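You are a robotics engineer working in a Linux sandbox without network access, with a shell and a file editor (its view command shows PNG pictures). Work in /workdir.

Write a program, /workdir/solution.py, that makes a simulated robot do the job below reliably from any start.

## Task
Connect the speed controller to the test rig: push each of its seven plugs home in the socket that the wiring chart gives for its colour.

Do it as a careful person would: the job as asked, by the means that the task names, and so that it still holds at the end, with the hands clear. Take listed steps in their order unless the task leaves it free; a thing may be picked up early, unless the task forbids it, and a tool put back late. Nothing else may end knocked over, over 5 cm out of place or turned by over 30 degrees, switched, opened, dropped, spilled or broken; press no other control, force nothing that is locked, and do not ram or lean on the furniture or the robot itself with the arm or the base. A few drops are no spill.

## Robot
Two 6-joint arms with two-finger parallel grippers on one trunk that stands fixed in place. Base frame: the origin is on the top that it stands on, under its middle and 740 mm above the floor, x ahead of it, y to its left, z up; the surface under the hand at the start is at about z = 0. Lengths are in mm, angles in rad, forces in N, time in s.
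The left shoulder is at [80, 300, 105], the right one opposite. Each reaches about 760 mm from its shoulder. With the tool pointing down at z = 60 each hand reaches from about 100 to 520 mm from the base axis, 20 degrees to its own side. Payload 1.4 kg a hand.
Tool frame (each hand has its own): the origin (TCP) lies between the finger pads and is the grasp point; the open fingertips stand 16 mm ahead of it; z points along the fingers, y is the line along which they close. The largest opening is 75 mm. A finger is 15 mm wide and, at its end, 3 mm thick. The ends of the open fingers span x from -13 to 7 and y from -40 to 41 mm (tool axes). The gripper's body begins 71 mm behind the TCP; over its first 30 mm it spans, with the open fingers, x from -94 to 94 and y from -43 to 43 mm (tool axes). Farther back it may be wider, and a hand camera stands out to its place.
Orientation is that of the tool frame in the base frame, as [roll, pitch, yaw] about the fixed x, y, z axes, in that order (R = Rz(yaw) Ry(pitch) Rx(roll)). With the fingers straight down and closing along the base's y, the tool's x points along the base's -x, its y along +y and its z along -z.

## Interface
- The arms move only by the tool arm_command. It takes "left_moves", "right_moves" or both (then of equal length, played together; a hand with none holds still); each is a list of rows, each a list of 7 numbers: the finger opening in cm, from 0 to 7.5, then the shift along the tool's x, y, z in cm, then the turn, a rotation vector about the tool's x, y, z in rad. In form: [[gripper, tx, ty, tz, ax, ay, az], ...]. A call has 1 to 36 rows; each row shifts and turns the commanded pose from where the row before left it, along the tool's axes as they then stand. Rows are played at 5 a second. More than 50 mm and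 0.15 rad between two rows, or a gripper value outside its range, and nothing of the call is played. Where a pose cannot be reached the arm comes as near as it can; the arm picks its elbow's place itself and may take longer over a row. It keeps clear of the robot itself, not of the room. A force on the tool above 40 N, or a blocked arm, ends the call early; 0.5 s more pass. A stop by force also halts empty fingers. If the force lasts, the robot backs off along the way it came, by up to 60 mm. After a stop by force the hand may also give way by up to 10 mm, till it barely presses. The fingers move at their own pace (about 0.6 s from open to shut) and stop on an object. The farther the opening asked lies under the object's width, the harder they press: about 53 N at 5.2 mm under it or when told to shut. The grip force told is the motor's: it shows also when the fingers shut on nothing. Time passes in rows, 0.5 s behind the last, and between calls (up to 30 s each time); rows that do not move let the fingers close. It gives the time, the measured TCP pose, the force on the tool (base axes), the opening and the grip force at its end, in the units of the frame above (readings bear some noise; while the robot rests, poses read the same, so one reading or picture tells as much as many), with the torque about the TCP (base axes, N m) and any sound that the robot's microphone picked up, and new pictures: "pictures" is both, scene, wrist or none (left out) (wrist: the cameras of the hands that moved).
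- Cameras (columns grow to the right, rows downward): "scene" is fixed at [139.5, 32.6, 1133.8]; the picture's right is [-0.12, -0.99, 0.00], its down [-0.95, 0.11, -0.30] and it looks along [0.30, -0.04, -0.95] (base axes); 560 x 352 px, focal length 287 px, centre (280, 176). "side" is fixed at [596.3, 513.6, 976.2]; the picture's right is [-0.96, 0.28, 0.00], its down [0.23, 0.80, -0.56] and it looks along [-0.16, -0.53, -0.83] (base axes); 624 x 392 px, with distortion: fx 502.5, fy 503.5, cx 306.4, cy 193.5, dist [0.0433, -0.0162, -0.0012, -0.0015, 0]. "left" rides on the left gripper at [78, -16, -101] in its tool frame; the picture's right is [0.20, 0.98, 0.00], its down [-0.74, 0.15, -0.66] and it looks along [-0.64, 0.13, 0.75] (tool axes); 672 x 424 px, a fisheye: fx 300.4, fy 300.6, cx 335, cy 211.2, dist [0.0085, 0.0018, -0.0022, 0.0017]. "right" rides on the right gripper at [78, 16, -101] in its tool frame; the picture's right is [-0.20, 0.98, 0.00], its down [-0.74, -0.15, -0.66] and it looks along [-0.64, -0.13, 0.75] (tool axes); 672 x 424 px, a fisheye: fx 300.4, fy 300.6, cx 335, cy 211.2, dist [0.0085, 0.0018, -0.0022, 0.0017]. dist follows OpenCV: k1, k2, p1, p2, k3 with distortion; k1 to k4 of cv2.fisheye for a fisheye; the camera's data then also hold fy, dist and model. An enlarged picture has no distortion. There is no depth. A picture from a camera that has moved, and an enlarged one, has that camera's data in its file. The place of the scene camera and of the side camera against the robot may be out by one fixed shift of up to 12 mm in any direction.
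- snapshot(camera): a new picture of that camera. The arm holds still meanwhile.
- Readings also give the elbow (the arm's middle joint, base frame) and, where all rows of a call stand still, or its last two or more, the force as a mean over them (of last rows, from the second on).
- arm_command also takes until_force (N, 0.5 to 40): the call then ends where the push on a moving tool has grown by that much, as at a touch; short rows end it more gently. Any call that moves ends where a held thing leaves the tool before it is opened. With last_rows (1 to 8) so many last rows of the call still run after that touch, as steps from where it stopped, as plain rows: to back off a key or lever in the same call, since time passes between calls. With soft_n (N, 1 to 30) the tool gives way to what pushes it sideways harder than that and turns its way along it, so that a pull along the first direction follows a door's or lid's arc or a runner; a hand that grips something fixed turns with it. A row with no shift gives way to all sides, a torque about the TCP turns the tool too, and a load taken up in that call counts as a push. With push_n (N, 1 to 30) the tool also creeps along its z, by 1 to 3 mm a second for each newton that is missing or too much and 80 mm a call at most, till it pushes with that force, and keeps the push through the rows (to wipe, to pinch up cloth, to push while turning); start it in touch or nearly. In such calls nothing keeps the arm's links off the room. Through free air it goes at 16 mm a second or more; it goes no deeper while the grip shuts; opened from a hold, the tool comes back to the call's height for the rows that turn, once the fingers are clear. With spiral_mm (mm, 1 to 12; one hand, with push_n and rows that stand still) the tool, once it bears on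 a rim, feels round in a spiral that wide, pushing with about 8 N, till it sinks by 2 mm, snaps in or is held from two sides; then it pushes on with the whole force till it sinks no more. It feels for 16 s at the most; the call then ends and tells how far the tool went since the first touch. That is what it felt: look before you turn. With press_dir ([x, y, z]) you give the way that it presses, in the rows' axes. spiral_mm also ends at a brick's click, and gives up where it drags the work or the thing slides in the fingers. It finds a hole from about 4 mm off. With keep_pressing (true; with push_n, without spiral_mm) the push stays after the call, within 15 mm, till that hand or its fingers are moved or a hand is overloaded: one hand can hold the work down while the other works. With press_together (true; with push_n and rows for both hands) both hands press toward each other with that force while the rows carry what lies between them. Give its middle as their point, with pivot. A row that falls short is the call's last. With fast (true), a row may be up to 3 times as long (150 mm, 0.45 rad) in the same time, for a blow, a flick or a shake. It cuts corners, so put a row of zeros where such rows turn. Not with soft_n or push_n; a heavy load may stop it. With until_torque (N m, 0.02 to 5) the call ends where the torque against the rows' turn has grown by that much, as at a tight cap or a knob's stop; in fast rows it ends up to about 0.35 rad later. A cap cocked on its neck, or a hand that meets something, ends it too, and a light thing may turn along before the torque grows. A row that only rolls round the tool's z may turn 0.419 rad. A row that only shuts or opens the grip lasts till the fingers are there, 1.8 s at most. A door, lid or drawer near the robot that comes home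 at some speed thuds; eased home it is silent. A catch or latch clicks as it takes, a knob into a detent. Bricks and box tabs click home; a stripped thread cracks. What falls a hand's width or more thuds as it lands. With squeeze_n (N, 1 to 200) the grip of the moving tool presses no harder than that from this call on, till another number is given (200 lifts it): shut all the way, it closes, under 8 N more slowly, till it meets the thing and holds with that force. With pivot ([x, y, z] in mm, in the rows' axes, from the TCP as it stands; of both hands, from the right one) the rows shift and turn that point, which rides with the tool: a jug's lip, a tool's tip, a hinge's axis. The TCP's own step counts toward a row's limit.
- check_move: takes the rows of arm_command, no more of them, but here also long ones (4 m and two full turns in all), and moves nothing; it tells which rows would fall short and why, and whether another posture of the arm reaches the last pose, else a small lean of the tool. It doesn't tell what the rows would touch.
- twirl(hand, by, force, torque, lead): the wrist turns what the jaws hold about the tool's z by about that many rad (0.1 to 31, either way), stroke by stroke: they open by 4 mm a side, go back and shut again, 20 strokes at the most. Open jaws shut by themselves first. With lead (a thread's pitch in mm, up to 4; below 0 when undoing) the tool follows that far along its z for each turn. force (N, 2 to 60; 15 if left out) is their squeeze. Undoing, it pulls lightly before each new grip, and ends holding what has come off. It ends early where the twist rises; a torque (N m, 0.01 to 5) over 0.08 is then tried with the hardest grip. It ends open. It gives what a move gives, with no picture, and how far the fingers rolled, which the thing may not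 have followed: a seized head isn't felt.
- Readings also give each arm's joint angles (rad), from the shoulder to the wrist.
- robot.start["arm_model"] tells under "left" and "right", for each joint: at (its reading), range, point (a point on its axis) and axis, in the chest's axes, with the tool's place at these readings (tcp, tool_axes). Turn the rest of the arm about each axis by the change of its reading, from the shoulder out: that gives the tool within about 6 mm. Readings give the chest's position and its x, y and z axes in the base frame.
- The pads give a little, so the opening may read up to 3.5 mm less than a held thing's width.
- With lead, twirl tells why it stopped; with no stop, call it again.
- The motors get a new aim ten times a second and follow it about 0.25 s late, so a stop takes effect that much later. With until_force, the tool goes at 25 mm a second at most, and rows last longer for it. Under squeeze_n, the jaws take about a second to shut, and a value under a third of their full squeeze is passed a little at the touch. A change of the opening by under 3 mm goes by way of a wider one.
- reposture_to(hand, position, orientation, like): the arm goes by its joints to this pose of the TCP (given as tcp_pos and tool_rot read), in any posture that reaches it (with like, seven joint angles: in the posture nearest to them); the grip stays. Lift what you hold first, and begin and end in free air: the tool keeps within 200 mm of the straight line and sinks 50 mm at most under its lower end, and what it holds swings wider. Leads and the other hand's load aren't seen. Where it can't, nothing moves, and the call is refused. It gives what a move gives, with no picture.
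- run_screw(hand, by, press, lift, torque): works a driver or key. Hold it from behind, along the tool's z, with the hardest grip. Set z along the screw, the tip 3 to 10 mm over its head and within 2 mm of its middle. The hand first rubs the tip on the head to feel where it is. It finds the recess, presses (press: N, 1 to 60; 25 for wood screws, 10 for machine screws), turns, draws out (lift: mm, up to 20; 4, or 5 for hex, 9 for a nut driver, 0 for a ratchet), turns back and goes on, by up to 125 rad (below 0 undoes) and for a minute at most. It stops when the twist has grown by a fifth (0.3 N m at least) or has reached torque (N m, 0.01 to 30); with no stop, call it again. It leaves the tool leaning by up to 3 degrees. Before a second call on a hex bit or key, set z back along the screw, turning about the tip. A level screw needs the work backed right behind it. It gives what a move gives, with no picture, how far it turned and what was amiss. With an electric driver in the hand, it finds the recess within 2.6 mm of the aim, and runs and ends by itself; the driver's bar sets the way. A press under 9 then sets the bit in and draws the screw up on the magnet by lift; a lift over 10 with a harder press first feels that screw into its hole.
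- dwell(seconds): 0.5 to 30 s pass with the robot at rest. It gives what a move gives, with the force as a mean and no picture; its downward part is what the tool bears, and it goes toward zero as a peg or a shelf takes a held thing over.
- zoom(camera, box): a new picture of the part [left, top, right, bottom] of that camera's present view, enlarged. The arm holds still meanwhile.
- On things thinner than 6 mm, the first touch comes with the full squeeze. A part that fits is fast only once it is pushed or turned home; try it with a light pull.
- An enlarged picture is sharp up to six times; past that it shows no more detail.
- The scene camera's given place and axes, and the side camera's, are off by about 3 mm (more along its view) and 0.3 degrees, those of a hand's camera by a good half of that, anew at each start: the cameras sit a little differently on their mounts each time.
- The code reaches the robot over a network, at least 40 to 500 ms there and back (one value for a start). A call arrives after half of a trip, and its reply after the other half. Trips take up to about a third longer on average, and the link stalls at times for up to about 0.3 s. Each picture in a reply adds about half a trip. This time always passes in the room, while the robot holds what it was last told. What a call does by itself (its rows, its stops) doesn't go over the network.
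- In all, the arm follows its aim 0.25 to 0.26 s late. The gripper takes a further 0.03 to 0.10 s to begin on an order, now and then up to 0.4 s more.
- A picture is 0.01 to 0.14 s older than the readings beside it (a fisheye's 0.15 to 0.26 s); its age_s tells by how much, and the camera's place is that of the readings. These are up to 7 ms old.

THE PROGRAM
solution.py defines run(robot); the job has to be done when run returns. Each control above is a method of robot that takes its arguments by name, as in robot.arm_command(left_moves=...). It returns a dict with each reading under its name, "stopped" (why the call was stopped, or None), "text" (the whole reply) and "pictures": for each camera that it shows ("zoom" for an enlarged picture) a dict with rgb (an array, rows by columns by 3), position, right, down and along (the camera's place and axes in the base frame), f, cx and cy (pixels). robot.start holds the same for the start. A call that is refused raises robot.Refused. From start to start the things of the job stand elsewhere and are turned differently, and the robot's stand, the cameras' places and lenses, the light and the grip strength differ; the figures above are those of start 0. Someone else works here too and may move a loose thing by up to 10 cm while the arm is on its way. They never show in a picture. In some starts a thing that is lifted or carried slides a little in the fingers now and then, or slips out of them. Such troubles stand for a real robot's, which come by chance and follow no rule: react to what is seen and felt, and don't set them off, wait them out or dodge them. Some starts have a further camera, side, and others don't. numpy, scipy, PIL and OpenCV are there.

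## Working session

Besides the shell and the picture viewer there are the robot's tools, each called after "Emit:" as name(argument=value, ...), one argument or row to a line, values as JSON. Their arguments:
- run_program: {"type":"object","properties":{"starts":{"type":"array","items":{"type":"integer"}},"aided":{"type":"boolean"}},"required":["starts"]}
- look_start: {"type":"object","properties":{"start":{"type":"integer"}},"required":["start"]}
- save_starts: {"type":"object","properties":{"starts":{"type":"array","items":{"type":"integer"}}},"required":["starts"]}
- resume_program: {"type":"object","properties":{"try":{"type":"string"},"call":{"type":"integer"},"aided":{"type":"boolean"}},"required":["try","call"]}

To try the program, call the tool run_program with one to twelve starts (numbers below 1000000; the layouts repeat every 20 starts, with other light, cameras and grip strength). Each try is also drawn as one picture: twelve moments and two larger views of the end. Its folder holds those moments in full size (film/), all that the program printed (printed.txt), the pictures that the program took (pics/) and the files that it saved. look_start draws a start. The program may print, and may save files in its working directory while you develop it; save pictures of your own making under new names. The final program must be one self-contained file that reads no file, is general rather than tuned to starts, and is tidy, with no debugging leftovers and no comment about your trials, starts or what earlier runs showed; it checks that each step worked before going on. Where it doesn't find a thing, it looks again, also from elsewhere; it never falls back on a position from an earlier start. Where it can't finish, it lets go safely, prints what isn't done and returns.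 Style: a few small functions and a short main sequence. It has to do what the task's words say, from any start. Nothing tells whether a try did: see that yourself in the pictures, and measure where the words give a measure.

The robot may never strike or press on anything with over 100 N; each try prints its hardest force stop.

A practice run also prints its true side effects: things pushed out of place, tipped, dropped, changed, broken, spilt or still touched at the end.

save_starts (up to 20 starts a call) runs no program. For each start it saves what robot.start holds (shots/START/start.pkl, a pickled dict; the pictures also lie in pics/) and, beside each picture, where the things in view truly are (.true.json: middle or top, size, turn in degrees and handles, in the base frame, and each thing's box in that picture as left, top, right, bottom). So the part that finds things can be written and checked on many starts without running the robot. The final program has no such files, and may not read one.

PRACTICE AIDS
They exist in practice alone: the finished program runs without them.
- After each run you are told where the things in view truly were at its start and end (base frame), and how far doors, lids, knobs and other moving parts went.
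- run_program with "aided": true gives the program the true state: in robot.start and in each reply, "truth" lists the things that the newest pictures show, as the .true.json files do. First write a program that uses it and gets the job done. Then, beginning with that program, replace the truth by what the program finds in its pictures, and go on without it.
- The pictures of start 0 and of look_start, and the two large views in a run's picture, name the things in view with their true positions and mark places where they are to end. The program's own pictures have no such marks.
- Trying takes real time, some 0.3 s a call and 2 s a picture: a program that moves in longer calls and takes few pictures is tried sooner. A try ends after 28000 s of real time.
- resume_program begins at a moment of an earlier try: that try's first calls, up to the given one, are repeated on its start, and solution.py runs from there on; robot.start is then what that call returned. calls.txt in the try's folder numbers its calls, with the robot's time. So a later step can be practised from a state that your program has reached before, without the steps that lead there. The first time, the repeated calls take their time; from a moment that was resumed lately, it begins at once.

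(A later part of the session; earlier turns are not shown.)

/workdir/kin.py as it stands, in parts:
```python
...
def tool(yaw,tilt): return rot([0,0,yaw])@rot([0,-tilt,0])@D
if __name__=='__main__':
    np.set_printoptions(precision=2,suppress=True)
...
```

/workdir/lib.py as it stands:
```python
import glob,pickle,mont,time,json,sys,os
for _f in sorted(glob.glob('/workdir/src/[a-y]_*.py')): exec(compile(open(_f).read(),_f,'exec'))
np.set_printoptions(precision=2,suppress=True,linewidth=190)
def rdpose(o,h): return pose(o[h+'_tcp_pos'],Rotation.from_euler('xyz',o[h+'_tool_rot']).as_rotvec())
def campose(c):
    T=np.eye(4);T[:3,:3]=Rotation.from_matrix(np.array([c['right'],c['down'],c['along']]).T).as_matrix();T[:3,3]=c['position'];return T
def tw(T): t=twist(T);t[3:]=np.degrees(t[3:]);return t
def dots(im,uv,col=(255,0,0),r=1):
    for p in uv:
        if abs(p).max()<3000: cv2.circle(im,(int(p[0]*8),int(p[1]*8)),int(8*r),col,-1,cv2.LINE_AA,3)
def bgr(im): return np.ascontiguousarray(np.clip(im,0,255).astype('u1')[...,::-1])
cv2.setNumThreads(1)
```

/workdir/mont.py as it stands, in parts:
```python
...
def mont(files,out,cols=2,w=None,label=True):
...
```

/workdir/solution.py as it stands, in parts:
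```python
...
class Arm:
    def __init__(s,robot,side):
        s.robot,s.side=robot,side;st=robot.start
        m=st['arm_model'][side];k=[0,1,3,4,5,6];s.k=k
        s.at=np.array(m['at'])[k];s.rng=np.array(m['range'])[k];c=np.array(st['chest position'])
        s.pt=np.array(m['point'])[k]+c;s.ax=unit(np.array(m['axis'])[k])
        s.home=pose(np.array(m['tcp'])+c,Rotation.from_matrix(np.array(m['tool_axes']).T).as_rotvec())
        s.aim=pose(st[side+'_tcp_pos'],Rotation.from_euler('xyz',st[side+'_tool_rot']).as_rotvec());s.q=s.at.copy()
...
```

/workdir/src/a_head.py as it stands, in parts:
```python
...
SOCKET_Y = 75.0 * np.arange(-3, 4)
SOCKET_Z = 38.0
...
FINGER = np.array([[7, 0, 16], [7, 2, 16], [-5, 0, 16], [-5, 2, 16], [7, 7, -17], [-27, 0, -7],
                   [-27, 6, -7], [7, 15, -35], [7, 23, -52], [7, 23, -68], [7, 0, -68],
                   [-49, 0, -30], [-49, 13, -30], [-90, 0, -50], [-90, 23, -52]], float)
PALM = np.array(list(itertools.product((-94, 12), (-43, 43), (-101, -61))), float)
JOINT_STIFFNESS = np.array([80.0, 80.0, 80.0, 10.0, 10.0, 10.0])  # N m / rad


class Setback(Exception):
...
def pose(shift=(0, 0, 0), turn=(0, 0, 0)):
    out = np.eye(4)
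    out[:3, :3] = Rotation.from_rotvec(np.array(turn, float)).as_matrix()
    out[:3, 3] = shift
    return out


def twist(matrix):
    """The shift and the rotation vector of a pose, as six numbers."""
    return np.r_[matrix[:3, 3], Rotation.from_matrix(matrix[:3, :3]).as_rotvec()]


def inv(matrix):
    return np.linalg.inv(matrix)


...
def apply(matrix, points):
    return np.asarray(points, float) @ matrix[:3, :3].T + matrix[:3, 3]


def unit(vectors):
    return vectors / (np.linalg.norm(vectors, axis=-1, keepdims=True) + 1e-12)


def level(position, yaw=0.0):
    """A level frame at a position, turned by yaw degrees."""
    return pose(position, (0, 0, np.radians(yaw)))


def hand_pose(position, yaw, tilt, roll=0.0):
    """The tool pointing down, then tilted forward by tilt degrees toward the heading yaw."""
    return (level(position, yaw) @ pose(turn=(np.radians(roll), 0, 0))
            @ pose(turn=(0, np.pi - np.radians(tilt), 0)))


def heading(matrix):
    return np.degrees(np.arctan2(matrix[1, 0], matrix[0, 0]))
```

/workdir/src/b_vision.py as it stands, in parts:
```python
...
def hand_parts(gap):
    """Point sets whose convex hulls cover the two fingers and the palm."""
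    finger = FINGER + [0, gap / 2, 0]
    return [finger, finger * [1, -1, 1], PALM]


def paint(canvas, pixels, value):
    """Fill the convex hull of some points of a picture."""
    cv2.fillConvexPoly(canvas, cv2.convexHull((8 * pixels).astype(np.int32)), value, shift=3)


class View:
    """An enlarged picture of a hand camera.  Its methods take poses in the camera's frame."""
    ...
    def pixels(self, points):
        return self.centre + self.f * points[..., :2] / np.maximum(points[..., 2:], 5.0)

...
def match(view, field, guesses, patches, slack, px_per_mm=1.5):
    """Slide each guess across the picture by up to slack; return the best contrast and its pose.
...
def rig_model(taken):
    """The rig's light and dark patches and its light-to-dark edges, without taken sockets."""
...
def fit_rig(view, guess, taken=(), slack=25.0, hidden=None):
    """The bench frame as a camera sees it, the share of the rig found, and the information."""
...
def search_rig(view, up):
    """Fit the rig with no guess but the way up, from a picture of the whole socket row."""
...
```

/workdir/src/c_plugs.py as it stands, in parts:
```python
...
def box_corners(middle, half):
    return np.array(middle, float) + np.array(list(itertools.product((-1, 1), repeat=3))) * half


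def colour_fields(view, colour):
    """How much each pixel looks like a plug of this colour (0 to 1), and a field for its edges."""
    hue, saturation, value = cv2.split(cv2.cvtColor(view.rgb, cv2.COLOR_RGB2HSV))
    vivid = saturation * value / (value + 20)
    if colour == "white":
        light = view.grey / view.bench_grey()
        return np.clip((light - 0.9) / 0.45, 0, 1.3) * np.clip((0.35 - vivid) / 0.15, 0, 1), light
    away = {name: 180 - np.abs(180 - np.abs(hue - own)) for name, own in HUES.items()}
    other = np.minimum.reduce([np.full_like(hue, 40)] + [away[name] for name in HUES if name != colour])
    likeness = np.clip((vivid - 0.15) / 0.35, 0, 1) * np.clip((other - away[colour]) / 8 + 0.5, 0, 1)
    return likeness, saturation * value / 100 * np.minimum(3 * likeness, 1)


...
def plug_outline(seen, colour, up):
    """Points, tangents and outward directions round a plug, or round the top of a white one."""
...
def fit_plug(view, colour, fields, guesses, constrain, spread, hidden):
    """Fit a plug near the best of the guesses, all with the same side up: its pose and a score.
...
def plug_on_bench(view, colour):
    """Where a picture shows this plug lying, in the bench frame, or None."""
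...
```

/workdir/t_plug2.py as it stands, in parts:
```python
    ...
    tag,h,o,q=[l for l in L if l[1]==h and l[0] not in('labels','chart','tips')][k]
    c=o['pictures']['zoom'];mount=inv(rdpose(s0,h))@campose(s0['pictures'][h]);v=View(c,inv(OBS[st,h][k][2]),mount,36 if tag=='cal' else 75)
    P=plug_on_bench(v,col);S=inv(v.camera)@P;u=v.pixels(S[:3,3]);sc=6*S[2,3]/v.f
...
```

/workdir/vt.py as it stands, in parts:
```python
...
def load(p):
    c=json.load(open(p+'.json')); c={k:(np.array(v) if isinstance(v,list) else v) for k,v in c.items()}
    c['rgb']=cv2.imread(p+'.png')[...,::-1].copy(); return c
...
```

View /workdir/v/a.png

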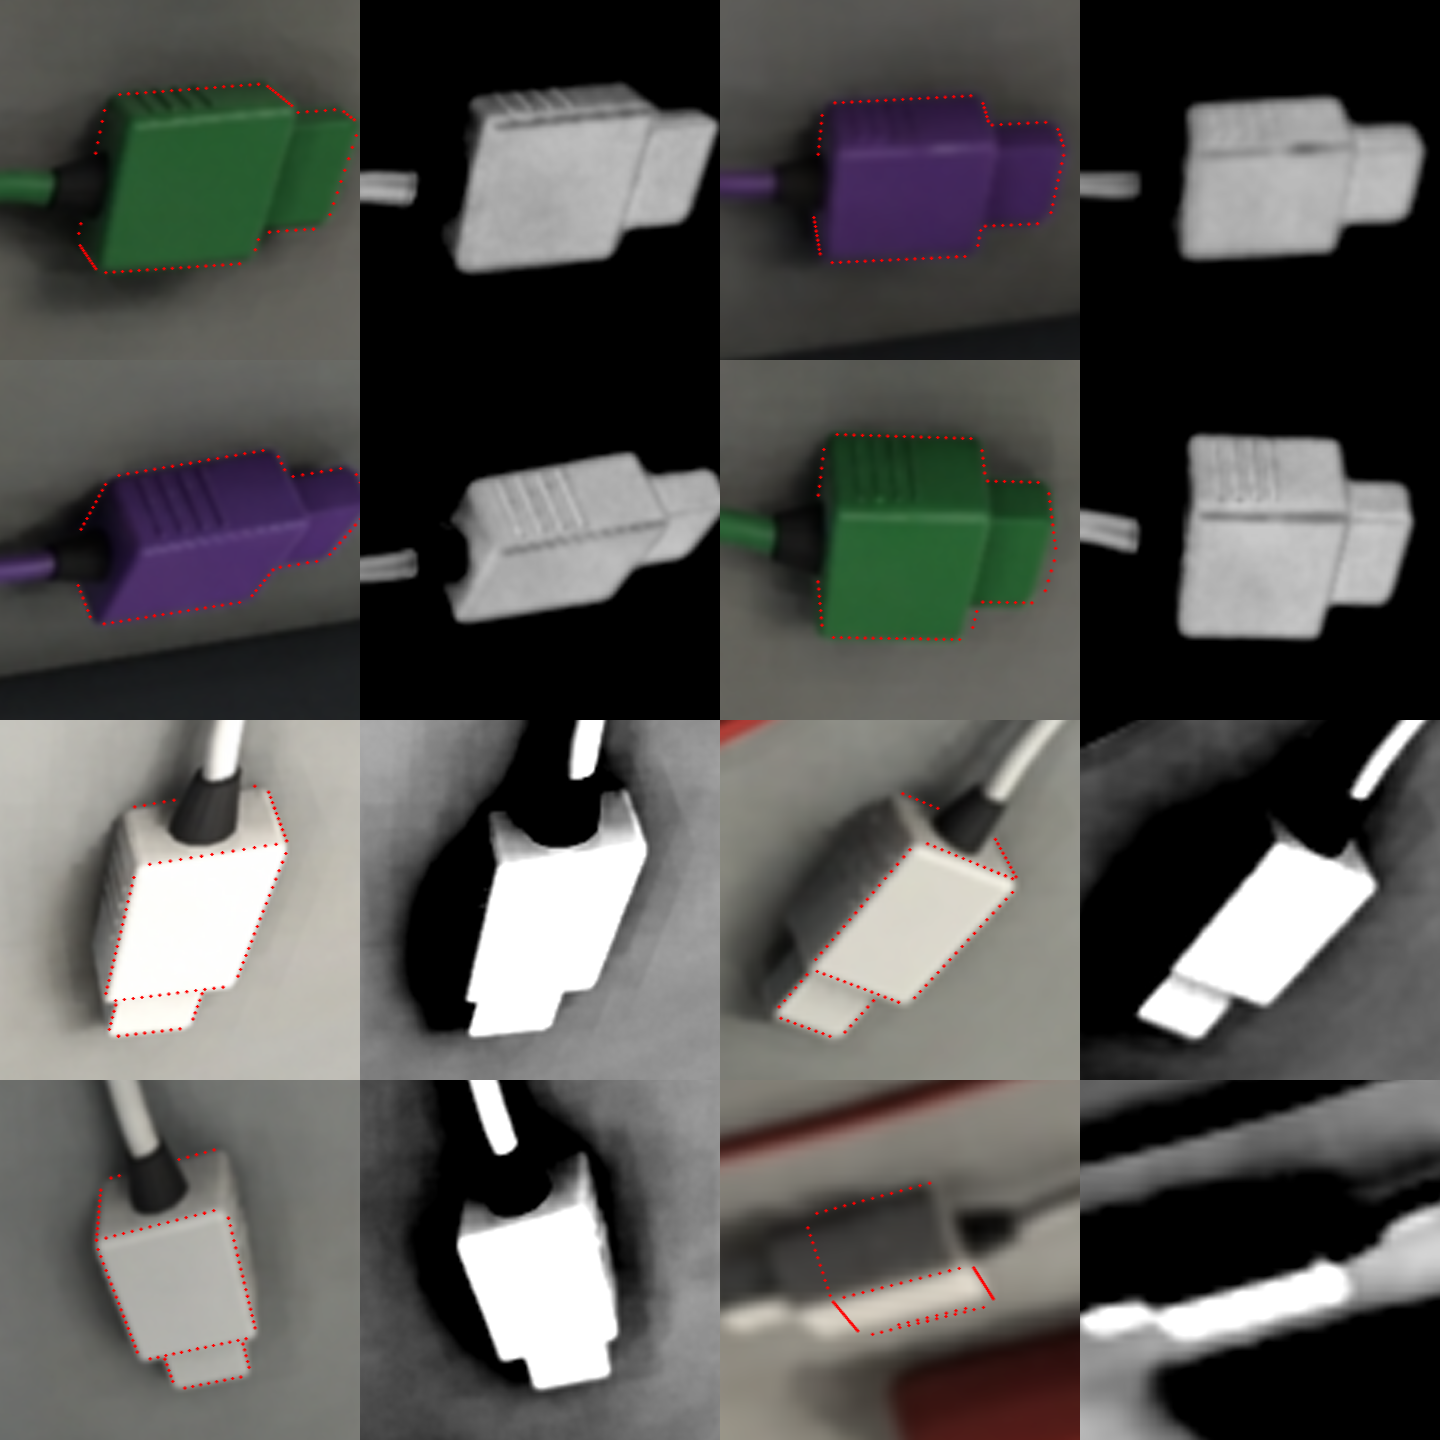

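```bash
cd /workdir && python - <<'EOF'
s=open('src/c_plugs.py').read()
s=s.replace("return likeness, saturation * value / 100 * np.minimum(3 * likeness, 1)","return likeness, vivid * np.minimum(3 * likeness, 1)")
open('src/c_plugs.py','w').write(s)
s=open('src/a_head.py').read()
s=s.replace('''# N m / rad
''','''# N m / rad
JOINT_SLACK = np.array([3.0, 5.0, 7.0, 8.0, 6.0, 4.0]) * 1e-3  # rad that friction holds back
''')
open('src/a_head.py','w').write(s)
EOF
cat > src/d_arm.py <<'EOF'


# ---------------------------------------------------------------- an arm and its camera

def camera_pose(picture):
    axes = np.transpose([picture["right"], picture["down"], picture["along"]])
    return pose(picture["position"], Rotation.from_matrix(axes).as_rotvec())


class Arm:
    """One arm, steered in the bench frame.

    Its readings are off by some degrees, so each sight of the rig feeds a Kalman filter that
    holds the joint offsets, the bench's place and a rest error that fades as the arm moves on.
    """

    SPREAD = np.r_[[0.02] * 3, [0.06] * 3, 60, 60, 2, 0.003, 0.003, 0.05, [0.7] * 3, [0.004] * 3]

    def __init__(self, robot, side):
        self.robot, self.side, self.sign = robot, side, 1 if side == "left" else -1
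        model, chest = robot.start["arm_model"][side], np.array(robot.start["chest position"])
        turning = np.ptp(model["range"], axis=1) > 0
        self.zero, self.limits, points, axes = (np.array(model[key], float)[turning]
                                                for key in ("at", "range", "point", "axis"))
        self.axes = list(zip(points + chest, unit(axes)))
        self.tip = pose(model["tcp"] + chest, Rotation.from_matrix(model["tool_axes"]).inv().as_rotvec())
        self.joints = self.zero
        self.read(robot.start)
        self.command, self.opening = self.joints, self.gap
        self.lens = robot.start["pictures"][side]
        self.mount = self.stated_mount = inv(self.forward(self.joints)[0]) @ camera_pose(self.lens)
        self.bench, self.errors, self.doubt = np.eye(4), np.zeros(18), np.diag(self.SPREAD ** 2)

    def forward(self, joints):
        """The tool's pose in the base frame at these joint angles, and the Jacobian."""
        chain, lines = np.eye(4), []
        for (point, axis), angle in zip(self.axes, joints - self.zero):
            lines.append((apply(chain, point), chain[:3, :3] @ axis))
            link = pose(point, axis * angle)
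            link[:3, 3] -= link[:3, :3] @ point
            chain = chain @ link
        chain, (points, axes) = chain @ self.tip, np.transpose(lines, (1, 0, 2))
        return chain, np.c_[np.cross(axes, chain[:3, 3] - points), axes].T

    def inverse(self, goal, joints, offsets=0.0, margin=0.04):
        """The joint angles nearest to a base-frame pose, and by how far they miss it."""
        weights = np.array([1, 1, 1, 200, 200, 200.0])
        for _ in range(40):
            tool, jacobian = self.forward(joints + offsets)
            error = weights * np.r_[goal[:3, 3] - tool[:3, 3], twist(goal @ inv(tool))[3:]]
            miss, slope = np.linalg.norm(error), weights[:, None] * jacobian
            if miss < 0.01:
                break
            step = np.linalg.solve(slope.T @ slope + (1 + 5 * miss) * np.eye(6), slope.T @ error)
            step *= min(1.0, 0.3 / np.abs(step).max())
            joints = np.clip(joints + step, self.limits[:, 0] + margin, self.limits[:, 1] - margin)
        return joints, miss

    def tool(self, errors=None):
        """Where the tool truly is, in the bench frame."""
        errors = self.errors if errors is None else errors
        return (inv(self.bench @ pose(errors[6:9], errors[9:12]))
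                @ self.forward(self.joints + errors[:6])[0] @ pose(errors[12:15], errors[15:]))

    def solve(self, goal, near):
        """The joint readings that truly put the tool at a bench-frame pose, and the miss."""
        errors = self.errors
        goal = self.bench @ pose(errors[6:9], errors[9:12]) @ goal @ inv(pose(errors[12:15], errors[15:]))
        return self.inverse(goal, near, errors[:6])

    def learn(self, bench_seen, information):
        """Take in where the camera sees the bench."""
        def misfit(errors):
            return twist(inv(bench_seen) @ inv(self.tool(errors) @ self.mount))

        errors, prior = self.errors, inv(self.doubt)
        for _ in range(3):
            now = misfit(errors)
            slope = np.transpose([(misfit(errors + 1e-4 * e) - now) / 1e-4 for e in np.eye(18)])
            self.doubt = inv(prior + slope.T @ information @ slope)
            errors = errors - self.doubt @ (slope.T @ information @ now + prior @ (errors - self.errors))
        self.errors = errors

    def read(self, reply):
        tool = pose(reply[f"{self.side}_tcp_pos"],
                    Rotation.from_euler("xyz", reply[f"{self.side}_tool_rot"]).as_rotvec())
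        self.joints = self.inverse(tool, self.joints, margin=-0.1)[0]
        self.gap, self.force = reply[f"{self.side}_finger_gap"], np.array(reply[f"{self.side}_ft_force"])

    def play(self, path, **options):
        """Command these joint angles, one row each; return what stopped the arm, if anything."""
        before, stopped = self.joints, None
        while len(path) and not stopped:
            poses = [self.forward(joints)[0] for joints in (self.command, *path[:36])]
            rows = [[self.opening / 10, *map(float, twist(inv(a) @ b) / [10, 10, 10, 1, 1, 1])]
                    for a, b in zip(poses, poses[1:])]
            reply = self.robot.arm_command(**{f"{self.side}_moves": rows}, **options)
            self.read(reply)
            stopped, self.text = reply["stopped"], reply["text"]
            self.command, path = self.joints if stopped else path[:36][-1], path[36:]
        kept = np.r_[np.ones(12), np.full(6, np.exp(-np.abs(self.joints - before).max() / 0.4))]
        self.errors = kept * self.errors
        self.doubt = np.outer(kept, kept) * self.doubt + np.diag((1 - kept ** 2) * self.SPREAD ** 2)
        return stopped

    def go(self, *goals, speed=30.0, **options):
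        """Move through free air on straight lines, by speed mm a row, allowing for friction."""
        path, start = [self.joints], self.tool()
        for goal in goals:
            change = twist(inv(start) @ goal)
            steps = int(max(np.linalg.norm(change[:3]) / speed, np.linalg.norm(change[3:]) / 0.12)) + 1
            for share in np.arange(1, steps + 1) / steps:
                path.append(self.solve(start @ pose(share * change[:3], share * change[3:]), path[-1])[0])
            start = goal
        ahead = path[-1] - path[max(0, len(path) - 3)]
        lead = np.where(np.abs(ahead) > 6e-4, 0.8 * JOINT_SLACK * np.sign(ahead), self.command - self.joints)
        stopped = self.play([joints + lead for joints in path[1:] + path[-1:]], **options)
        self.command = self.joints + np.clip(self.command - self.joints, -JOINT_SLACK, JOINT_SLACK)
        return stopped

    def settle(self, goal, tolerance, point=(0, 0, 0), tries=4):
        """Correct the pose until a point that rides with the tool is where the goal puts it."""
        for _ in range(tries):
            if (np.linalg.norm(apply(self.tool(), point) - apply(goal, point)) < tolerance
                    and np.linalg.norm(twist(inv(goal) @ self.tool())[3:]) < 0.02):
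                return
            self.go(goal)

    def grip(self, opening, **options):
        self.opening = opening
        self.play([self.command] * 2, **options)

    def look(self, points):
        """An enlarged picture that covers these points of the bench frame."""
        rays = unit(apply(inv(self.tool() @ self.mount), points))
        at = self.lens["f"] * np.minimum(np.arccos(rays[:, 2:]), 0.85) * unit(rays[:, :2])
        at = np.clip(at + (self.lens["cx"], self.lens["cy"]), 12, np.subtract(self.lens["rgb"].shape[1::-1], 12))
        box = [int(edge) for edge in (*(at.min(0) - 10), *(at.max(0) + 10))]
        picture = self.robot.zoom(camera=self.side, box=box)["pictures"]["zoom"]
        return View(picture, self.tool() @ self.mount, self.mount, self.gap)

    def sight_rig(self, view, taken, slack=12.0, hidden=None):
        """Correct the arm's and the view's pose by the rig in it; tell whether it was found."""
        seen, share, information = fit_rig(view, inv(view.camera), taken, slack, hidden)
        if DEBUG: print('    rig share %.2f'%share, 'moved', tw(inv(self.tool())@inv(seen)@inv(self.mount)))
        if share > 0.7:
            self.learn(seen, information)
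            view.camera = self.tool() @ self.mount
        return share > 0.7

    def find_fingertips(self):
        """Correct the camera's place on the hand by where it sees the open fingertips."""
        tips = np.array([(7, sign * (self.gap / 2 + 1), 16) for sign in (1, -1)])
        view = self.look(apply(self.tool(), np.vstack([tips + (0, 12, 10), tips - (0, 12, 10)])))
        dark = -np.log(view.rgb.max(axis=2) + 20)
        end = FINGER[:8] - (7, 1, 16)
        end[7] = (0, -1, -33)
        halo = end + 3 * np.sign(end - (-3, 0, -1)) * (1, 1, 0) + (0, 0, 3) * (end[:, 2:] == 0)
        rays = []
        for tip, flip in zip(tips, ((1, 1, 1), (1, -1, 1))):
            patches = [(halo * flip, -1.0), (end * flip, 1.0)]
            score, found = match(view, dark, [inv(self.mount) @ pose(tip)], patches, 7, 6)
            rays.append(self.mount[:3, :3] @ unit(found[:3, 3]))
            view.tips = getattr(view, 'tips', []) + [(found, end*flip, score)]
        across = [np.eye(3) - np.outer(ray, ray) for ray in rays]
        eye = np.linalg.solve(sum(across), sum(a @ tip for a, tip in zip(across, tips)))
        if DEBUG: print('    mount shift', eye - self.mount[:3, 3], [round(t[2],2) for t in view.tips])
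        if np.linalg.norm(eye - self.mount[:3, 3]) < 8:
            self.mount = pose(eye - self.mount[:3, 3]) @ self.mount
EOF
cat > src/z_dev.py <<'EOF'


# ======== development only
import pickle, time, traceback
DEBUG = True
np.set_printoptions(precision=1, suppress=True, linewidth=200)
cv2.setNumThreads(1)
def tw(T): t=twist(T);t[3:]=np.degrees(t[3:]);return t
LOG=[]
class Spy:
    def __init__(s,robot): s.r=robot;s.start=robot.start;s.Refused=robot.Refused;s.n=0;s.t=0
    def __getattr__(s,name):
        def f(**k):
            o=getattr(s.r,name)(**k);s.n+=1;s.t=o.get('time_s',s.t)
            if name=='arm_command':
                extra=[l for l in o['text'].split('\n') if l and not l.startswith(('left_','right_','time_s','chest'))]
                if extra or o['stopped']: print('   [%d]'%s.n,o['stopped'],' | '.join(extra)[:300])
            return o
        return f
_look=Arm.look
def look(s,points):
    v=_look(s,points);v.n=s.robot.n+1
    LOG.append(dict(n=v.n,side=s.side,camera=v.camera.copy(),mount=s.mount.copy(),gap=s.gap,f=v.f,centre=v.centre,fn=[f.name for f in traceback.extract_stack()[-4:-1]],joints=s.joints.copy(),view=v))
    return v
Arm.look=look
_run=run
def run(robot):
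    t=time.process_time();spy=Spy(robot)
    try: _run(spy)
    except Exception: print(traceback.format_exc())
    for l in LOG:
        v=l.pop('view');l['after']=v.camera;l['notes']={k:getattr(v,k) for k in ('tips','plug','colour','taken') if hasattr(v,k)}
    pickle.dump(LOG,open('log.pkl','wb'));print('cpu %.0f s, robot %.0f s, calls %d, pictures %d'%(time.process_time()-t,spy.t,spy.n,len(LOG)))
EOF
cat > exp1.py <<'EOF'

GRIP = hand_pose((-11,0,11.5),0,30)
def rig_points(): return box_corners((0,0,35),(0,300,45))
def survey(arm):
    s=arm.sign
    arm.go(hand_pose([280,330*s,190],0,5));arm.find_fingertips()
    arm.go(hand_pose([280,90*s,230],-8*s,42))
    view=arm.look(box_corners((490,20,35),(0,380,45)))
    seen,share,info=search_rig(view,view.camera[2,:3])
    B=view.camera@seen;arm.bench=level((*B[:2,3],0),heading(B));arm.learn(seen,info);view.camera=arm.tool()@arm.mount
    print(arm.side,'share',share,tw(B))
    arm.go(hand_pose([-150,150*s,200],0,15))
    view=arm.look(box_corners((-90,160*s,0),(110,200,0)));arm.sight_rig(view,(),25)
    P={c:plug_on_bench(view,c) for c in (('white','red','blue') if s>0 else ('yellow','purple','green','orange'))}
    print({c:None if p is None else tw(p)[[0,1,5]] for c,p in P.items()})
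    return P
def park(arm): arm.go(hand_pose([-200,330*arm.sign,190],0,15))
def in_hand(arm,colour,grip):
    view=arm.look(apply(arm.tool()@grip,box_corners((0,0,0),(22,22,18))))
    hidden=np.zeros_like(view.hand);near=hand_parts(arm.gap)[0 if arm.mount[1,3]>0 else 1]
    paint(hidden,view.pixels(apply(inv(arm.mount),near)),1.0);hidden=cv2.dilate(hidden,np.ones((9,9)))
    def con(at):
        g=arm.mount@at;g[1,3]=0;return inv(arm.mount)@g
    found,score=fit_plug(view,colour,colour_fields(view,colour),[inv(arm.mount)@grip],con,(3,.7,3,.01,.1,.01),hidden)
    view.plug=found;view.colour=colour
    print('    in hand [%d] %.2f'%(view.n,score),tw(inv(grip)@arm.mount@found),'gap',arm.gap)
    return arm.mount@found
def push(arm,grip,seat,F,depth):
    goal=pose((depth,0,0))@seat@inv(grip);q=arm.solve(goal,arm.joints)[0]
    T,J=arm.forward(q+arm.errors[:6]);R=T[:3,:3]@goal[:3,:3].T;f=R@[F,0,0];r=T[:3,:3]@apply(grip,(20,0,0))
    tau=J.T@np.r_[f,np.cross(r,f)]/1000
    qc=q+tau/JOINT_STIFFNESS+0.8*JOINT_SLACK*np.where(abs(q-arm.joints)>6e-4,np.sign(q-arm.joints),0)
    arm.play([arm.command+(qc-arm.command)*k for k in (.5,1,1)])
    e=inv(seat)@arm.tool()@grip;print('   F',F,'aim %.1f'%depth,'tip',apply(e,(25,0,0))-[25,0,0],'rot',tw(e)[3:],'force',arm.force)
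    return e[0,3]
def job(arm,colour,plug,k,taken):
    print('==',colour)
    arm.opening=38
    for i in range(2):
        G=level(plug[:3,3],heading(plug))@GRIP
        if plug[0,3]>-55 and abs(heading(plug))>45: G=level(plug[:3,3],heading(plug))@hand_pose((-11,0,11.5),0,30,10*np.sign(heading(plug))*-1)
        if i==0: arm.go(pose((0,0,110))@G,pose((0,0,45))@G)
        else: arm.settle(pose((0,0,45))@G,3)
        view=arm.look(np.vstack([apply(plug,box_corners((0,0,0),(50,50,0))),box_corners((0,plug[1,3]+40*np.sin(np.radians(heading(plug))),38),(0,60,20))]))
        arm.sight_rig(view,taken);new=plug_on_bench(view,colour)
        if new is None: print('lost');return
        print('    plug [%d]'%view.n,round(view.score,2),tw(inv(plug)@new));plug=new;view.plug=inv(view.camera)@new;view.colour=colour
        if i==0: break
    G=level((*plug[:2,3],8),heading(plug))@inv(level(plug[:3,3],heading(plug)))@level(plug[:3,3],heading(plug))@GRIP
    arm.go(G,speed=15);print('    at',tw(inv(G)@arm.tool()));arm.settle(G,1);print('    at',tw(inv(G)@arm.tool()),arm.force)
    arm.grip(0);print('    closed',arm.gap,tw(inv(G)@arm.tool()))
    grip=in_hand(arm,colour,inv(GRIP))
    seat=pose((-13,SOCKET_Y[k],SOCKET_Z))
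    up=pose((0,0,50))@arm.tool()
    arm.go(up,pose((-60,0,20))@seat@inv(grip),pose((-45,0,0))@seat@inv(grip),speed=20);print('    force',arm.force)
    for back in (45,17,15):
        if back<45:
            g=pose((-back,0,0))@seat@inv(grip);arm.go(g,speed=10)
            for _ in range(3):
                e=inv(g@grip)@arm.tool()@grip;d=apply(e,(25,0,0))-[25,0,0];print('    tip',d,tw(e)[3:])
                if abs(d[1:]).max()<.3:break
                arm.go(g)
        grip=in_hand(arm,colour,grip)
        view=arm.look(box_corners((0,SOCKET_Y[k],35),(0,120,40)))
        hid=np.zeros_like(view.hand);paint(hid,view.pixels(apply(inv(arm.mount)@grip,box_corners((3,0,0),(25,12,10)))),1.0)
        arm.sight_rig(view,taken,0 if back<45 else 8,hid);view.taken=list(taken)
    g=pose((-14,0,0))@seat@inv(grip);arm.settle(g,.4,apply(grip,(25,0,0)))
    d=-14
    for F in (0,0,0,3,6,9,12,15,18,22,26,30):
        d=push(arm,grip,seat,F,min(d+3,0))
    in_hand(arm,colour,grip)
    push(arm,grip,seat,0,d)
    for F in (-3,-6): push(arm,grip,seat,F,d)
    push(arm,grip,seat,0,d)
    arm.grip(34);arm.go(pose((-15,0,50))@arm.tool(),speed=15);taken.append(k)
    arm.look(box_corners((-15,SOCKET_Y[k],38),(25,30,15)))
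    arm.go(pose((-40,0,40))@arm.tool())
def run(robot):
    A={h:Arm(robot,h) for h in('left','right')};P={};taken=[]
    K=dict(white=6,blue=5,orange=4,red=3,green=2,yellow=1,purple=0)
    A['right'].go(hand_pose([280,-330,190],0,5))
    for h,cs in (('left',('white','red','blue')),('right',('purple','yellow','green'))):
        a=A[h];P=survey(a)
        for c in cs:
            if P[c] is not None: job(a,c,P[c],K[c],taken)
        park(a)
EOF
cat src/[a-y]_*.py exp1.py src/z_dev.py > solution.py; python - <<'EOF'
from lib import *
s=pickle.load(open('shots/0/start.pkl','rb'))
class R: start=s
a=Arm(R,'right');print(a.joints-a.zero, tw(a.mount))
t=time.time()
for g in (hand_pose([280,-330,190],0,5),hand_pose([280,-90,230],8,42),hand_pose([340,-130,200],0,15),hand_pose([250,-130,200],0,15)): print(a.solve(g,a.joints))
print(time.time()-t)
EOF
```

```text
[ 0.  0. -0.  0.  0.  0.] [  77.67   17.13 -101.35  -29.51  -36.13   96.86]
(array([-0.12, -0.07,  1.62,  1.5 ,  1.56, -0.12]), np.float64(2.686462585696509))
(array([ 0.95, -0.2 ,  1.68,  1.11,  2.08,  0.66]), np.float64(6.003876764086078e-05))
(array([0.55, 0.2 , 1.29, 1.43, 1.71, 0.53]), np.float64(0.0010885073220227135))
(array([ 0.73, -0.08,  1.58,  1.44,  1.74,  0.71]), np.float64(0.00010703936056301551))
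0.056685686111450195
```

Emit:
run_program(
  starts=[0,2],
)

```text
start 0: the program ran to its end; ended at 0 s after 1 calls; force stops 0; side effects: none; picture: runs/007_start0/film.png
truly, at the start (base frame, mm): green loom lead middle [304.0, -110.0, 4.0]; green loom plug middle [338.0, -46.0, 8.0], turned 3.0 degrees; purple loom lead middle [333.0, -127.0, 4.0]; purple loom plug middle [435.0, -69.0, 8.0], turned 1.0 degrees; yellow loom lead middle [260.0, -160.0, 4.0]; yellow loom plug middle [373.0, -212.0, 8.0], turned -86.0 degrees; orange loom lead middle [255.0, -187.0, 4.0]; orange loom plug middle [388.0, -254.0, 8.0], turned -92.0 degrees; blue loom lead middle [311.0, 144.0, 4.0]; blue loom plug middle [342.0, 63.0, 8.0], turned 180.0 degrees; red loom lead middle [298.0, 185.0, 4.0]; red loom plug middle [378.0, 117.0, 8.0], turned -178.0 degrees; white loom lead middle [272.0, 217.0, 4.0]; white loom plug middle [417.0, 267.0, 8.0], turned -87.0 degrees; scrap tray middle [335.0, 480.0, 13.0], turned -93.0 degrees; brass thumb nut middle [285.0, 662.0, 110.0], turned -90.0 degrees
truly, at the end (base frame, mm): green loom lead middle [304.0, -110.0, 4.0]; green loom plug middle [338.0, -46.0, 8.0], turned 3.0 degrees; purple loom lead middle [333.0, -127.0, 4.0]; purple loom plug middle [435.0, -69.0, 8.0], turned 1.0 degrees; yellow loom lead middle [260.0, -160.0, 4.0]; yellow loom plug middle [373.0, -212.0, 8.0], turned -86.0 degrees; orange loom lead middle [255.0, -187.0, 4.0]; orange loom plug middle [388.0, -254.0, 8.0], turned -92.0 degrees; blue loom lead middle [311.0, 144.0, 4.0]; blue loom plug middle [342.0, 63.0, 8.0], turned 180.0 degrees; red loom lead middle [298.0, 185.0, 4.0]; red loom plug middle [378.0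, 117.0, 8.0], turned -178.0 degrees; white loom lead middle [272.0, 217.0, 4.0]; white loom plug middle [417.0, 267.0, 8.0], turned -87.0 degrees; scrap tray middle [335.0, 480.0, 13.0], turned -93.0 degrees; brass thumb nut middle [285.0, 662.0, 110.0], turned -90.0 degrees
Traceback (most recent call last):
  File "solution.py", line 703, in run
    try: _run(spy)
         ~~~~^^^^^
  File "solution.py", line 669, in run
    A['right'].go(hand_pose([280,-330,190],0,5))
    ~~~~~~~~~~~~~^^^^^^^^^^^^^^^^^^^^^^^^^^^^^^^
  File "solution.py", line 536, in go
    stopped = self.play([joints + lead for joints in path[1:] + path[-1:]], **options)
  File "solution.py", line 516, in play
    reply = self.robot.arm_command(**{f"{self.side}_moves": rows}, **options)
  File "solution.py", line 688, in f
    o=getattr(s.r,name)(**k);s.n+=1;s.t=o.get('time_s',s.t)
Refused: 7.5200000000000005 is not a number from 0 to 7.5

cpu 0 s, robot 0 s, calls 0, pictures 0

start 2: the program ran to its end; ended at 72 s after 46 calls; force stops 0; side effects: none; picture: runs/007_start2/film.png
truly, at the start (base frame, mm): green loom lead middle [326.0, -43.0, 4.0]; green loom plug middle [371.0, 41.0, 8.0], turned -3.0 degrees; purple loom lead middle [337.0, -98.0, 4.0]; purple loom plug middle [441.0, -76.0, 8.0], turned 0.0 degrees; yellow loom lead middle [297.0, -112.0, 4.0]; yellow loom plug middle [429.0, -180.0, 8.0], turned -85.0 degrees; orange loom lead middle [281.0, -142.0, 4.0]; orange loom plug middle [426.0, -225.0, 8.0], turned -85.0 degrees; blue loom lead middle [308.0, 205.0, 4.0]; blue loom plug middle [355.0, 140.0, 8.0], turned -179.0 degrees; red loom lead middle [317.0, 240.0, 4.0]; red loom plug middle [409.0, 184.0, 8.0], turned -180.0 degrees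; white loom lead middle [276.0, 268.0, 4.0]; white loom plug middle [423.0, 311.0, 8.0], turned -98.0 degrees; scrap tray middle [335.0, 530.0, 13.0], turned -93.0 degrees; brass thumb nut middle [285.0, 712.0, 110.0], turned -90.0 degrees
truly, at the end (base frame, mm): green loom lead middle [326.0, -43.0, 4.0]; green loom plug middle [371.0, 41.0, 8.0], turned -3.0 degrees; purple loom lead middle [337.0, -98.0, 4.0]; purple loom plug middle [441.0, -76.0, 8.0], turned 0.0 degrees; yellow loom lead middle [297.0, -112.0, 4.0]; yellow loom plug middle [429.0, -180.0, 8.0], turned -85.0 degrees; orange loom lead middle [281.0, -142.0, 4.0]; orange loom plug middle [426.0, -225.0, 8.0], turned -85.0 degrees; blue loom lead middle [308.0, 205.0, 4.0]; blue loom plug middle [355.0, 140.0, 8.0], turned -179.0 degrees; red loom lead middle [317.0, 240.0, 4.0]; red loom plug middle [409.0, 184.0, 8.0], turned -180.0 degrees; white loom lead middle [280.0, 271.0, 4.0]; white loom plug middle [431.0, 331.0, 8.0], turned -90.0 degrees; scrap tray middle [335.0, 530.0, 13.0], turned -93.0 degrees
t joints allow a turn about the tool's z of: [2.094, -2.094]
   F 0 aim -1.9 tip [-0.8  2.2  0.6] rot [ 0.3 -0.1  0.2] force [-1.5 -0.3  0. ]
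   [39] None left joints allow a turn about the tool's z of: [2.094, -2.094]
   F 3 aim 0.0 tip [5.2 1.  4.1] rot [ 0.2 -1.2  0.1] force [-4.4 -0.6 -0.2]
   [40] None left joints allow a turn about the tool's z of: [2.094, -2.094]
   F 6 aim 0.0 tip [5.9 0.5 4.5] rot [ 0.2 -1.2  0.1] force [-4.8  0.4  2.2]
   [41] None left joints allow a turn about the tool's z of: [2.094, -2.094]
   F 9 aim 0.0 tip [6.7 2.2 5. ] rot [ 0.1 -1.5  0.3] force [-7.8 -0.1  1. ]
   [42] None left joints allow a turn about the tool's z of: [2.094, -2.094]
   F 12 aim 0.0 tip [7.5 0.6 5.6] rot [ 0.3 -1.7  0.1] force [-10.4   0.1   2.2]
   [43] None left joints allow a turn about the tool's z of: [2.094, -2.094]
   F 15 aim 0.0 tip [8.3 2.5 5.9] rot [ 0.2 -1.7  0.2] force [-13.9  -0.9   3.1]
   [44] None left joints allow a turn about the tool's z of: [2.094, -2.094]
   F 18 aim 0.0 tip [8.8 1.2 6.2] rot [ 0.2 -1.9 -0. ] force [-18.7   0.2  -0.4]
   [45] stopped in row 3 (left hand): the arm was blocked (hand on something outside); the commanded pose is now the measured one left joints allow a turn about the tool's z of: [2.094, -2.094] | stops so far: 1 | stopped in row 3 (left hand): the arm was blocked (hand on something outside); the commanded pose is now the measured one
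   F 22 aim 0.0 tip [-7.8  1.7 -1.3] rot [0.2 1.9 0.1] force [0.3 0.6 0.1]
Traceback (most recent call last):
  File "solution.py", line 703, in run
    try: _run(spy)
         ~~~~^^^^^
  File "solution.py", line 673, in run
    if P[c] is not None: job(a,c,P[c],K[c],taken)
                         ~~~^^^^^^^^^^^^^^^^^^^^^
  File "solution.py", line 658, in job
    d=push(arm,grip,seat,F,min(d+3,0))
  File "solution.py", line 621, in push
    arm.play([arm.command+(qc-arm.command)*k for k in (.5,1,1)])
    ~~~~~~~~^^^^^^^^^^^^^^^^^^^^^^^^^^^^^^^^^^^^^^^^^^^^^^^^^^^^
  File "solution.py", line 516, in play
    reply = self.robot.arm_command(**{f"{self.side}_moves": rows}, **options)
  File "solution.py", line 688, in f
    o=getattr(s.r,name)(**k);s.n+=1;s.t=o.get('time_s',s.t)
Refused: row 1 steps farther than a row can; nothing moved

cpu 10 s, robot 72 s, calls 45, pictures 11
```

```bash
cd /workdir && grep -v "joints allow a turn about the tool's z of: \[2.094, -2.094\]$" runs/007_start2/printed.txt | cut -c1-200 | head -60; ls runs/007_start2/pics runs/007_start2/film; cat > dv.py <<'EOF'
from lib import *
def load(run):
    L=pickle.load(open(f'runs/{run}/log.pkl','rb'));return L
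def view(run,l):
    rgb=cv2.imread(f'runs/{run}/pics/%03d_zoom.png'%l['n'])[...,::-1]
    return View(dict(rgb=rgb,f=l['f'],cx=l['centre'][0]+.5,cy=l['centre'][1]+.5),l['after'],l['mount'],l['gap'])
def draw(run,l):
    v=view(run,l);im=cv2.imread(f'runs/{run}/pics/%03d_zoom.png'%l['n'])[...,::-1].copy();N=l['notes']
    X=apply(inv(l['after']),rig_model(())[1][0]);dots(im,v.pixels(X[X[:,2]>20]),(0,255,0),1)
    if 'plug' in N:
        up=np.eye(3)[np.argmax(abs((l['after']@N['plug'])[2,:3]))]
        dots(im,v.pixels(apply(N['plug'],plug_outline(N['plug'],N['colour'],up)[0])),(255,0,255) if N['colour'] not in('purple','red') else (0,255,255),1.3)
    for f,e,s in N.get('tips',()): cv2.polylines(im,[cv2.convexHull(v.pixels(apply(f,e)).astype('i'))],True,(255,0,0))
    cv2.putText(im,'%d %s'%(l['n'],l['fn'][-1]),(5,25),0,.9,(255,255,0),2)
    return bgr(im)
if __name__=='__main__':
    run=sys.argv[1];L=load(run);a=sys.argv[4:]
    sel=[l for l in L if not a or any((int(x.split('-')[0])<=l['n']<=int(x.split('-')[-1])) if x[0].isdigit() else x in l['fn'][-1] for x in a)]
    mont.mont([draw(run,l) for l in sel],'v/a.png',int(sys.argv[2]),int(sys.argv[3]))
EOF
python dv.py 007_start2 4 450
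```

```text
   [1] None right joints allow a turn about the tool's z of: [2.269, -2.094]
   [2] None left joints allow a turn about the tool's z of: [2.094, -2.269]
    mount shift [-1.9  0.7  0.9] [0.69, 0.22]
   [4] None left joints allow a turn about the tool's z of: [2.967, -1.396]
left share 1.0 [492.2  60.    5.4  -0.5  -0.5  -1.2]
   [6] None left joints allow a turn about the tool's z of: [2.443, -1.745]
    rig share 1.00 moved [-3.8 -3.2 -2.  -0.2  0.7 -0. ]
    white 1.29 [-72.8 242.9   7.9] 0 0.99
    red 1.0 [-80.5 119.7   8.2] 0 0.86
    blue 1.0 [-134.3   75.4    8. ] 0 0.89
{'white': array([-72.8, 242.9,  -8.1]), 'red': array([-80.5, 119.7, -88.9]), 'blue': array([-134.3,   75.4,  -88.3])}
== white
   [8] None left joints allow a turn about the tool's z of: [1.92, -2.269]
    rig share 0.97 moved [ 0.4  1.   0.3  0.4 -0.   0.1]
    white 1.25 [-72.7 242.8   7.9] 0 0.7
    white 1.25 [-80.  243.4  10.5] 2 0.28
    white 0.42 [-126.5  258.     8. ] 0 0.03
    white 0.42 [-127.8  254.7   10.6] 2 0.04
    white 0.4 [-124.3  273.2    8. ] 0 0.01
    white 0.4 [-132.7  273.4   10.5] 2 0.0
    white 0.33 [-95.9 245.2   7.8] 0 0.04
    white 0.33 [-93.9 242.8  10.5] 2 0.07
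    plug [10] 0.7 [  0.1  -0.1   0.   -0.8   0.1 180. ]
   [10] None left joints allow a turn about the tool's z of: [0.0, -0.698]
    at [-30.3  -7.9  -5.8  -7.8   2.4 -70.7]
   [11] None left joints allow a turn about the tool's z of: [0.0, -1.047]
   [12] None left joints allow a turn about the tool's z of: [0.0, -1.222]
   [13] None left joints allow a turn about the tool's z of: [0.0, -1.396]
   [14] None left joints allow a turn about the tool's z of: [0.0, -1.745]
    at [-26.  -15.5  -5.1  -5.6   4.1 -71.3] [-0.3 -4.  17.1]
   [15] None left joints allow a turn about the tool's z of: [0.0, -1.745]
    closed 0.0 [-11.4 -16.4  -5.7  -6.8   6.8 -70.9]
    in hand [17] 0.06 [ -4.   -0.2 -13.6  -0.   -2.    0. ] gap 0.0
    force [ 0.2 -0.5 -0.4]
    in hand [19] -0.00 [ 1.1  0.2  8.1 -0.   0.   0. ] gap 0.0
    rig share 0.89 moved [-1.6 -0.2  0.5  0.4  0.6  0.3]
    tip [-0.2  1.9 -2.8] [ 0.4  0.3 -0. ]
    tip [-0.4  1.1 -2.1] [0.2 0.4 0.1]
    tip [ 0.5  0.6 -0.4] [ 0.1 -0.   0.1]
    in hand [25] -0.00 [ 4.2 -0.1  6.5  0.  -0.3 -0. ] gap 0.0
    rig share 1.00 moved [ 0.2  0.7  0.5  0.  -0.   0. ]
    tip [1.5 1.  1. ] [ 0.3 -0.6 -0.1]
    tip [ 1.4 -0.5  0.4] [-0.1 -0.3 -0.1]
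    tip [-0.4  0.4 -1. ] [ 0.2  0.2 -0. ]
    in hand [31] 0.00 [ 0.9  0.  -1.6  0.1 -2.9 -0. ] gap 0.0
    rig share 1.00 moved [-0.1  0.1 -0.1  0.1 -0.  -0.1]
   F 0 aim -11.0 tip [-9.5  1.5  1.9] rot [ 0.3 -0.4 -0.1] force [-0.6 -0.6 -0.4]
   F 0 aim -6.5 tip [-4.9 -1.2  0.2] rot [-0.1 -0.  -0.1] force [-0.2 -0.5 -0.8]
   F 0 aim -1.9 tip [-0.8  2.2  0.6] rot [ 0.3 -0.1  0.2] force [-1.5 -0.3  0. ]
   F 3 aim 0.0 tip [5.2 1.  4.1] rot [ 0.2 -1.2  0.1] force [-4.4 -0.6 -0.2]
   F 6 aim 0.0 tip [5.9 0.5 4.5] rot [ 0.2 -1.2  0.1] force [-4.8  0.4  2.2]
   F 9 aim 0.0 tip [6.7 2.2 5. ] rot [ 0.1 -1.5  0.3] force [-7.8 -0.1  1. ]
   F 12 aim 0.0 tip [7.5 0.6 5.6] rot [ 0.3 -1.7  0.1] force [-10.4   0.1   2.2]
   F 15 aim 0.0 tip [8.3 2.5 5.9] rot [ 0.2 -1.7  0.2] force [-13.9  -0.9   3.1]
   F 18 aim 0.0 tip [8.8 1.2 6.2] rot [ 0.2 -1.9 -0. ] force [-18.7   0.2  -0.4]
   [45] stopped in row 3 (left hand): the arm was blocked (hand on something outside); the commanded pose is now the measured one left joints allow a turn about the tool's z of: [2.094, -2.094] | stop
   F 22 aim 0.0 tip [-7.8  1.7 -1.3] rot [0.2 1.9 0.1] force [0.3 0.6 0.1]
Traceback (most recent call last):
  File "solution.py", line 703, in run
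    try: _run(spy)
runs/007_start2/film:
00_0s.png
01_7s.png
02_13s.png
03_24s.png
04_31s.png
05_38s.png
06_45s.png
07_50s.png
08_56s.png
09_62s.png
10_68s.png
11_72s.png

runs/007_start2/pics:
000_left.json
000_left.png
000_right.json
000_right.png
000_scene.json
000_scene.png
000_side.json
000_side.png
003_zoom.json
003_zoom.png
006_zoom.json
006_zoom.png
009_zoom.json
009_zoom.png
011_zoom.json
011_zoom.png
021_zoom.json
021_zoom.png
024_zoom.json
024_zoom.png
025_zoom.json
025_zoom.png
031_zoom.json
031_zoom.png
032_zoom.json
032_zoom.png
037_zoom.json
037_zoom.png
038_zoom.json
038_zoom.png[ WARN:0@0.747] global loadsave.cpp:275 findDecoder imread_('runs/007_start2/pics/004_zoom.png'): can't open/read file: check file path/integrity
Traceback (most recent call last):
  File "/workdir/dv.py", line 19, in <module>
    mont.mont([draw(run,l) for l in sel],'v/a.png',int(sys.argv[2]),int(sys.argv[3]))
               ~~~~^^^^^^^
  File "/workdir/dv.py", line 8, in draw
    v=view(run,l);im=cv2.imread(f'runs/{run}/pics/%03d_zoom.png'%l['n'])[...,::-1].copy();N=l['notes']
  File "/workdir/dv.py", line 5, in view
    rgb=cv2.imread(f'runs/{run}/pics/%03d_zoom.png'%l['n'])[...,::-1]
        ~~~~~~~~~~~~~~~~~~~~~~~~~~~~~~~~~~~~~~~~~~~~~~~~~~~^^^^^^^^^^
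TypeError: 'NoneType' object is not subscriptable
```

```bash
cd /workdir && python - <<'EOF'
s=open('dv.py').read()
s=s.replace("L=pickle.load(open(f'runs/{run}/log.pkl','rb'));return L","""L=pickle.load(open(f'runs/{run}/log.pkl','rb'))
    for l,f in zip(L,sorted(glob.glob(f'runs/{run}/pics/*_zoom.png'),key=lambda f:int(f.split('/')[-1].split('_')[0]))): l['file']=f
    return L""").replace("f'runs/{run}/pics/%03d_zoom.png'%l['n']","l['file']")
open('dv.py','w').write(s)
s=open('src/z_dev.py').read()
s=s.replace("if l and not l.startswith(","if l and 'joints allow' not in l and not l.startswith(")
open('src/z_dev.py','w').write(s)
s=open('src/d_arm.py').read()
s=s.replace("self.command, self.opening = self.joints, self.gap","self.command, self.opening = self.joints, 75.0")
open('src/d_arm.py','w').write(s)
EOF
python dv.py 007_start2 4 450 1-17
cat > exp2.py <<'EOF'

def run(robot):
    D=[]
    for h in ('left','right'):
        a=Arm(robot,h);a.go(hand_pose([380,300*a.sign,190],0,25),hand_pose([330,170*a.sign,110],0,30));q0=a.command.copy()
        def mv(tag,path):
            a.play(path);D.append((h,tag,a.command-q0,a.joints-q0))
        for s in (1,-1):
            for i in range(10): mv('stair',[a.command+s*.002]*2)
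        for d in (5,-5,10,-10,20,-20,40,-40): mv('step',[a.command+d*.001*k for k in (.33,.67,1,1)])
        for d in (10,-10): mv('jump',[a.command+d*.001*k for k in (1,1)])
        for d in (6,-12,3):
            c=a.command+d*.001
            mv('dither',[c+JOINT_SLACK*k*np.sign(d) for k in (1.6,-1.4,1.2,-1,.8,-.6,0,0)])
        a.go(hand_pose([300,330*a.sign,190],0,25))
    pickle.dump(D,open('fr.pkl','wb'))
EOF
cat src/[a-y]_*.py exp2.py src/z_dev.py > solution.py
```

```text
(no output)
```

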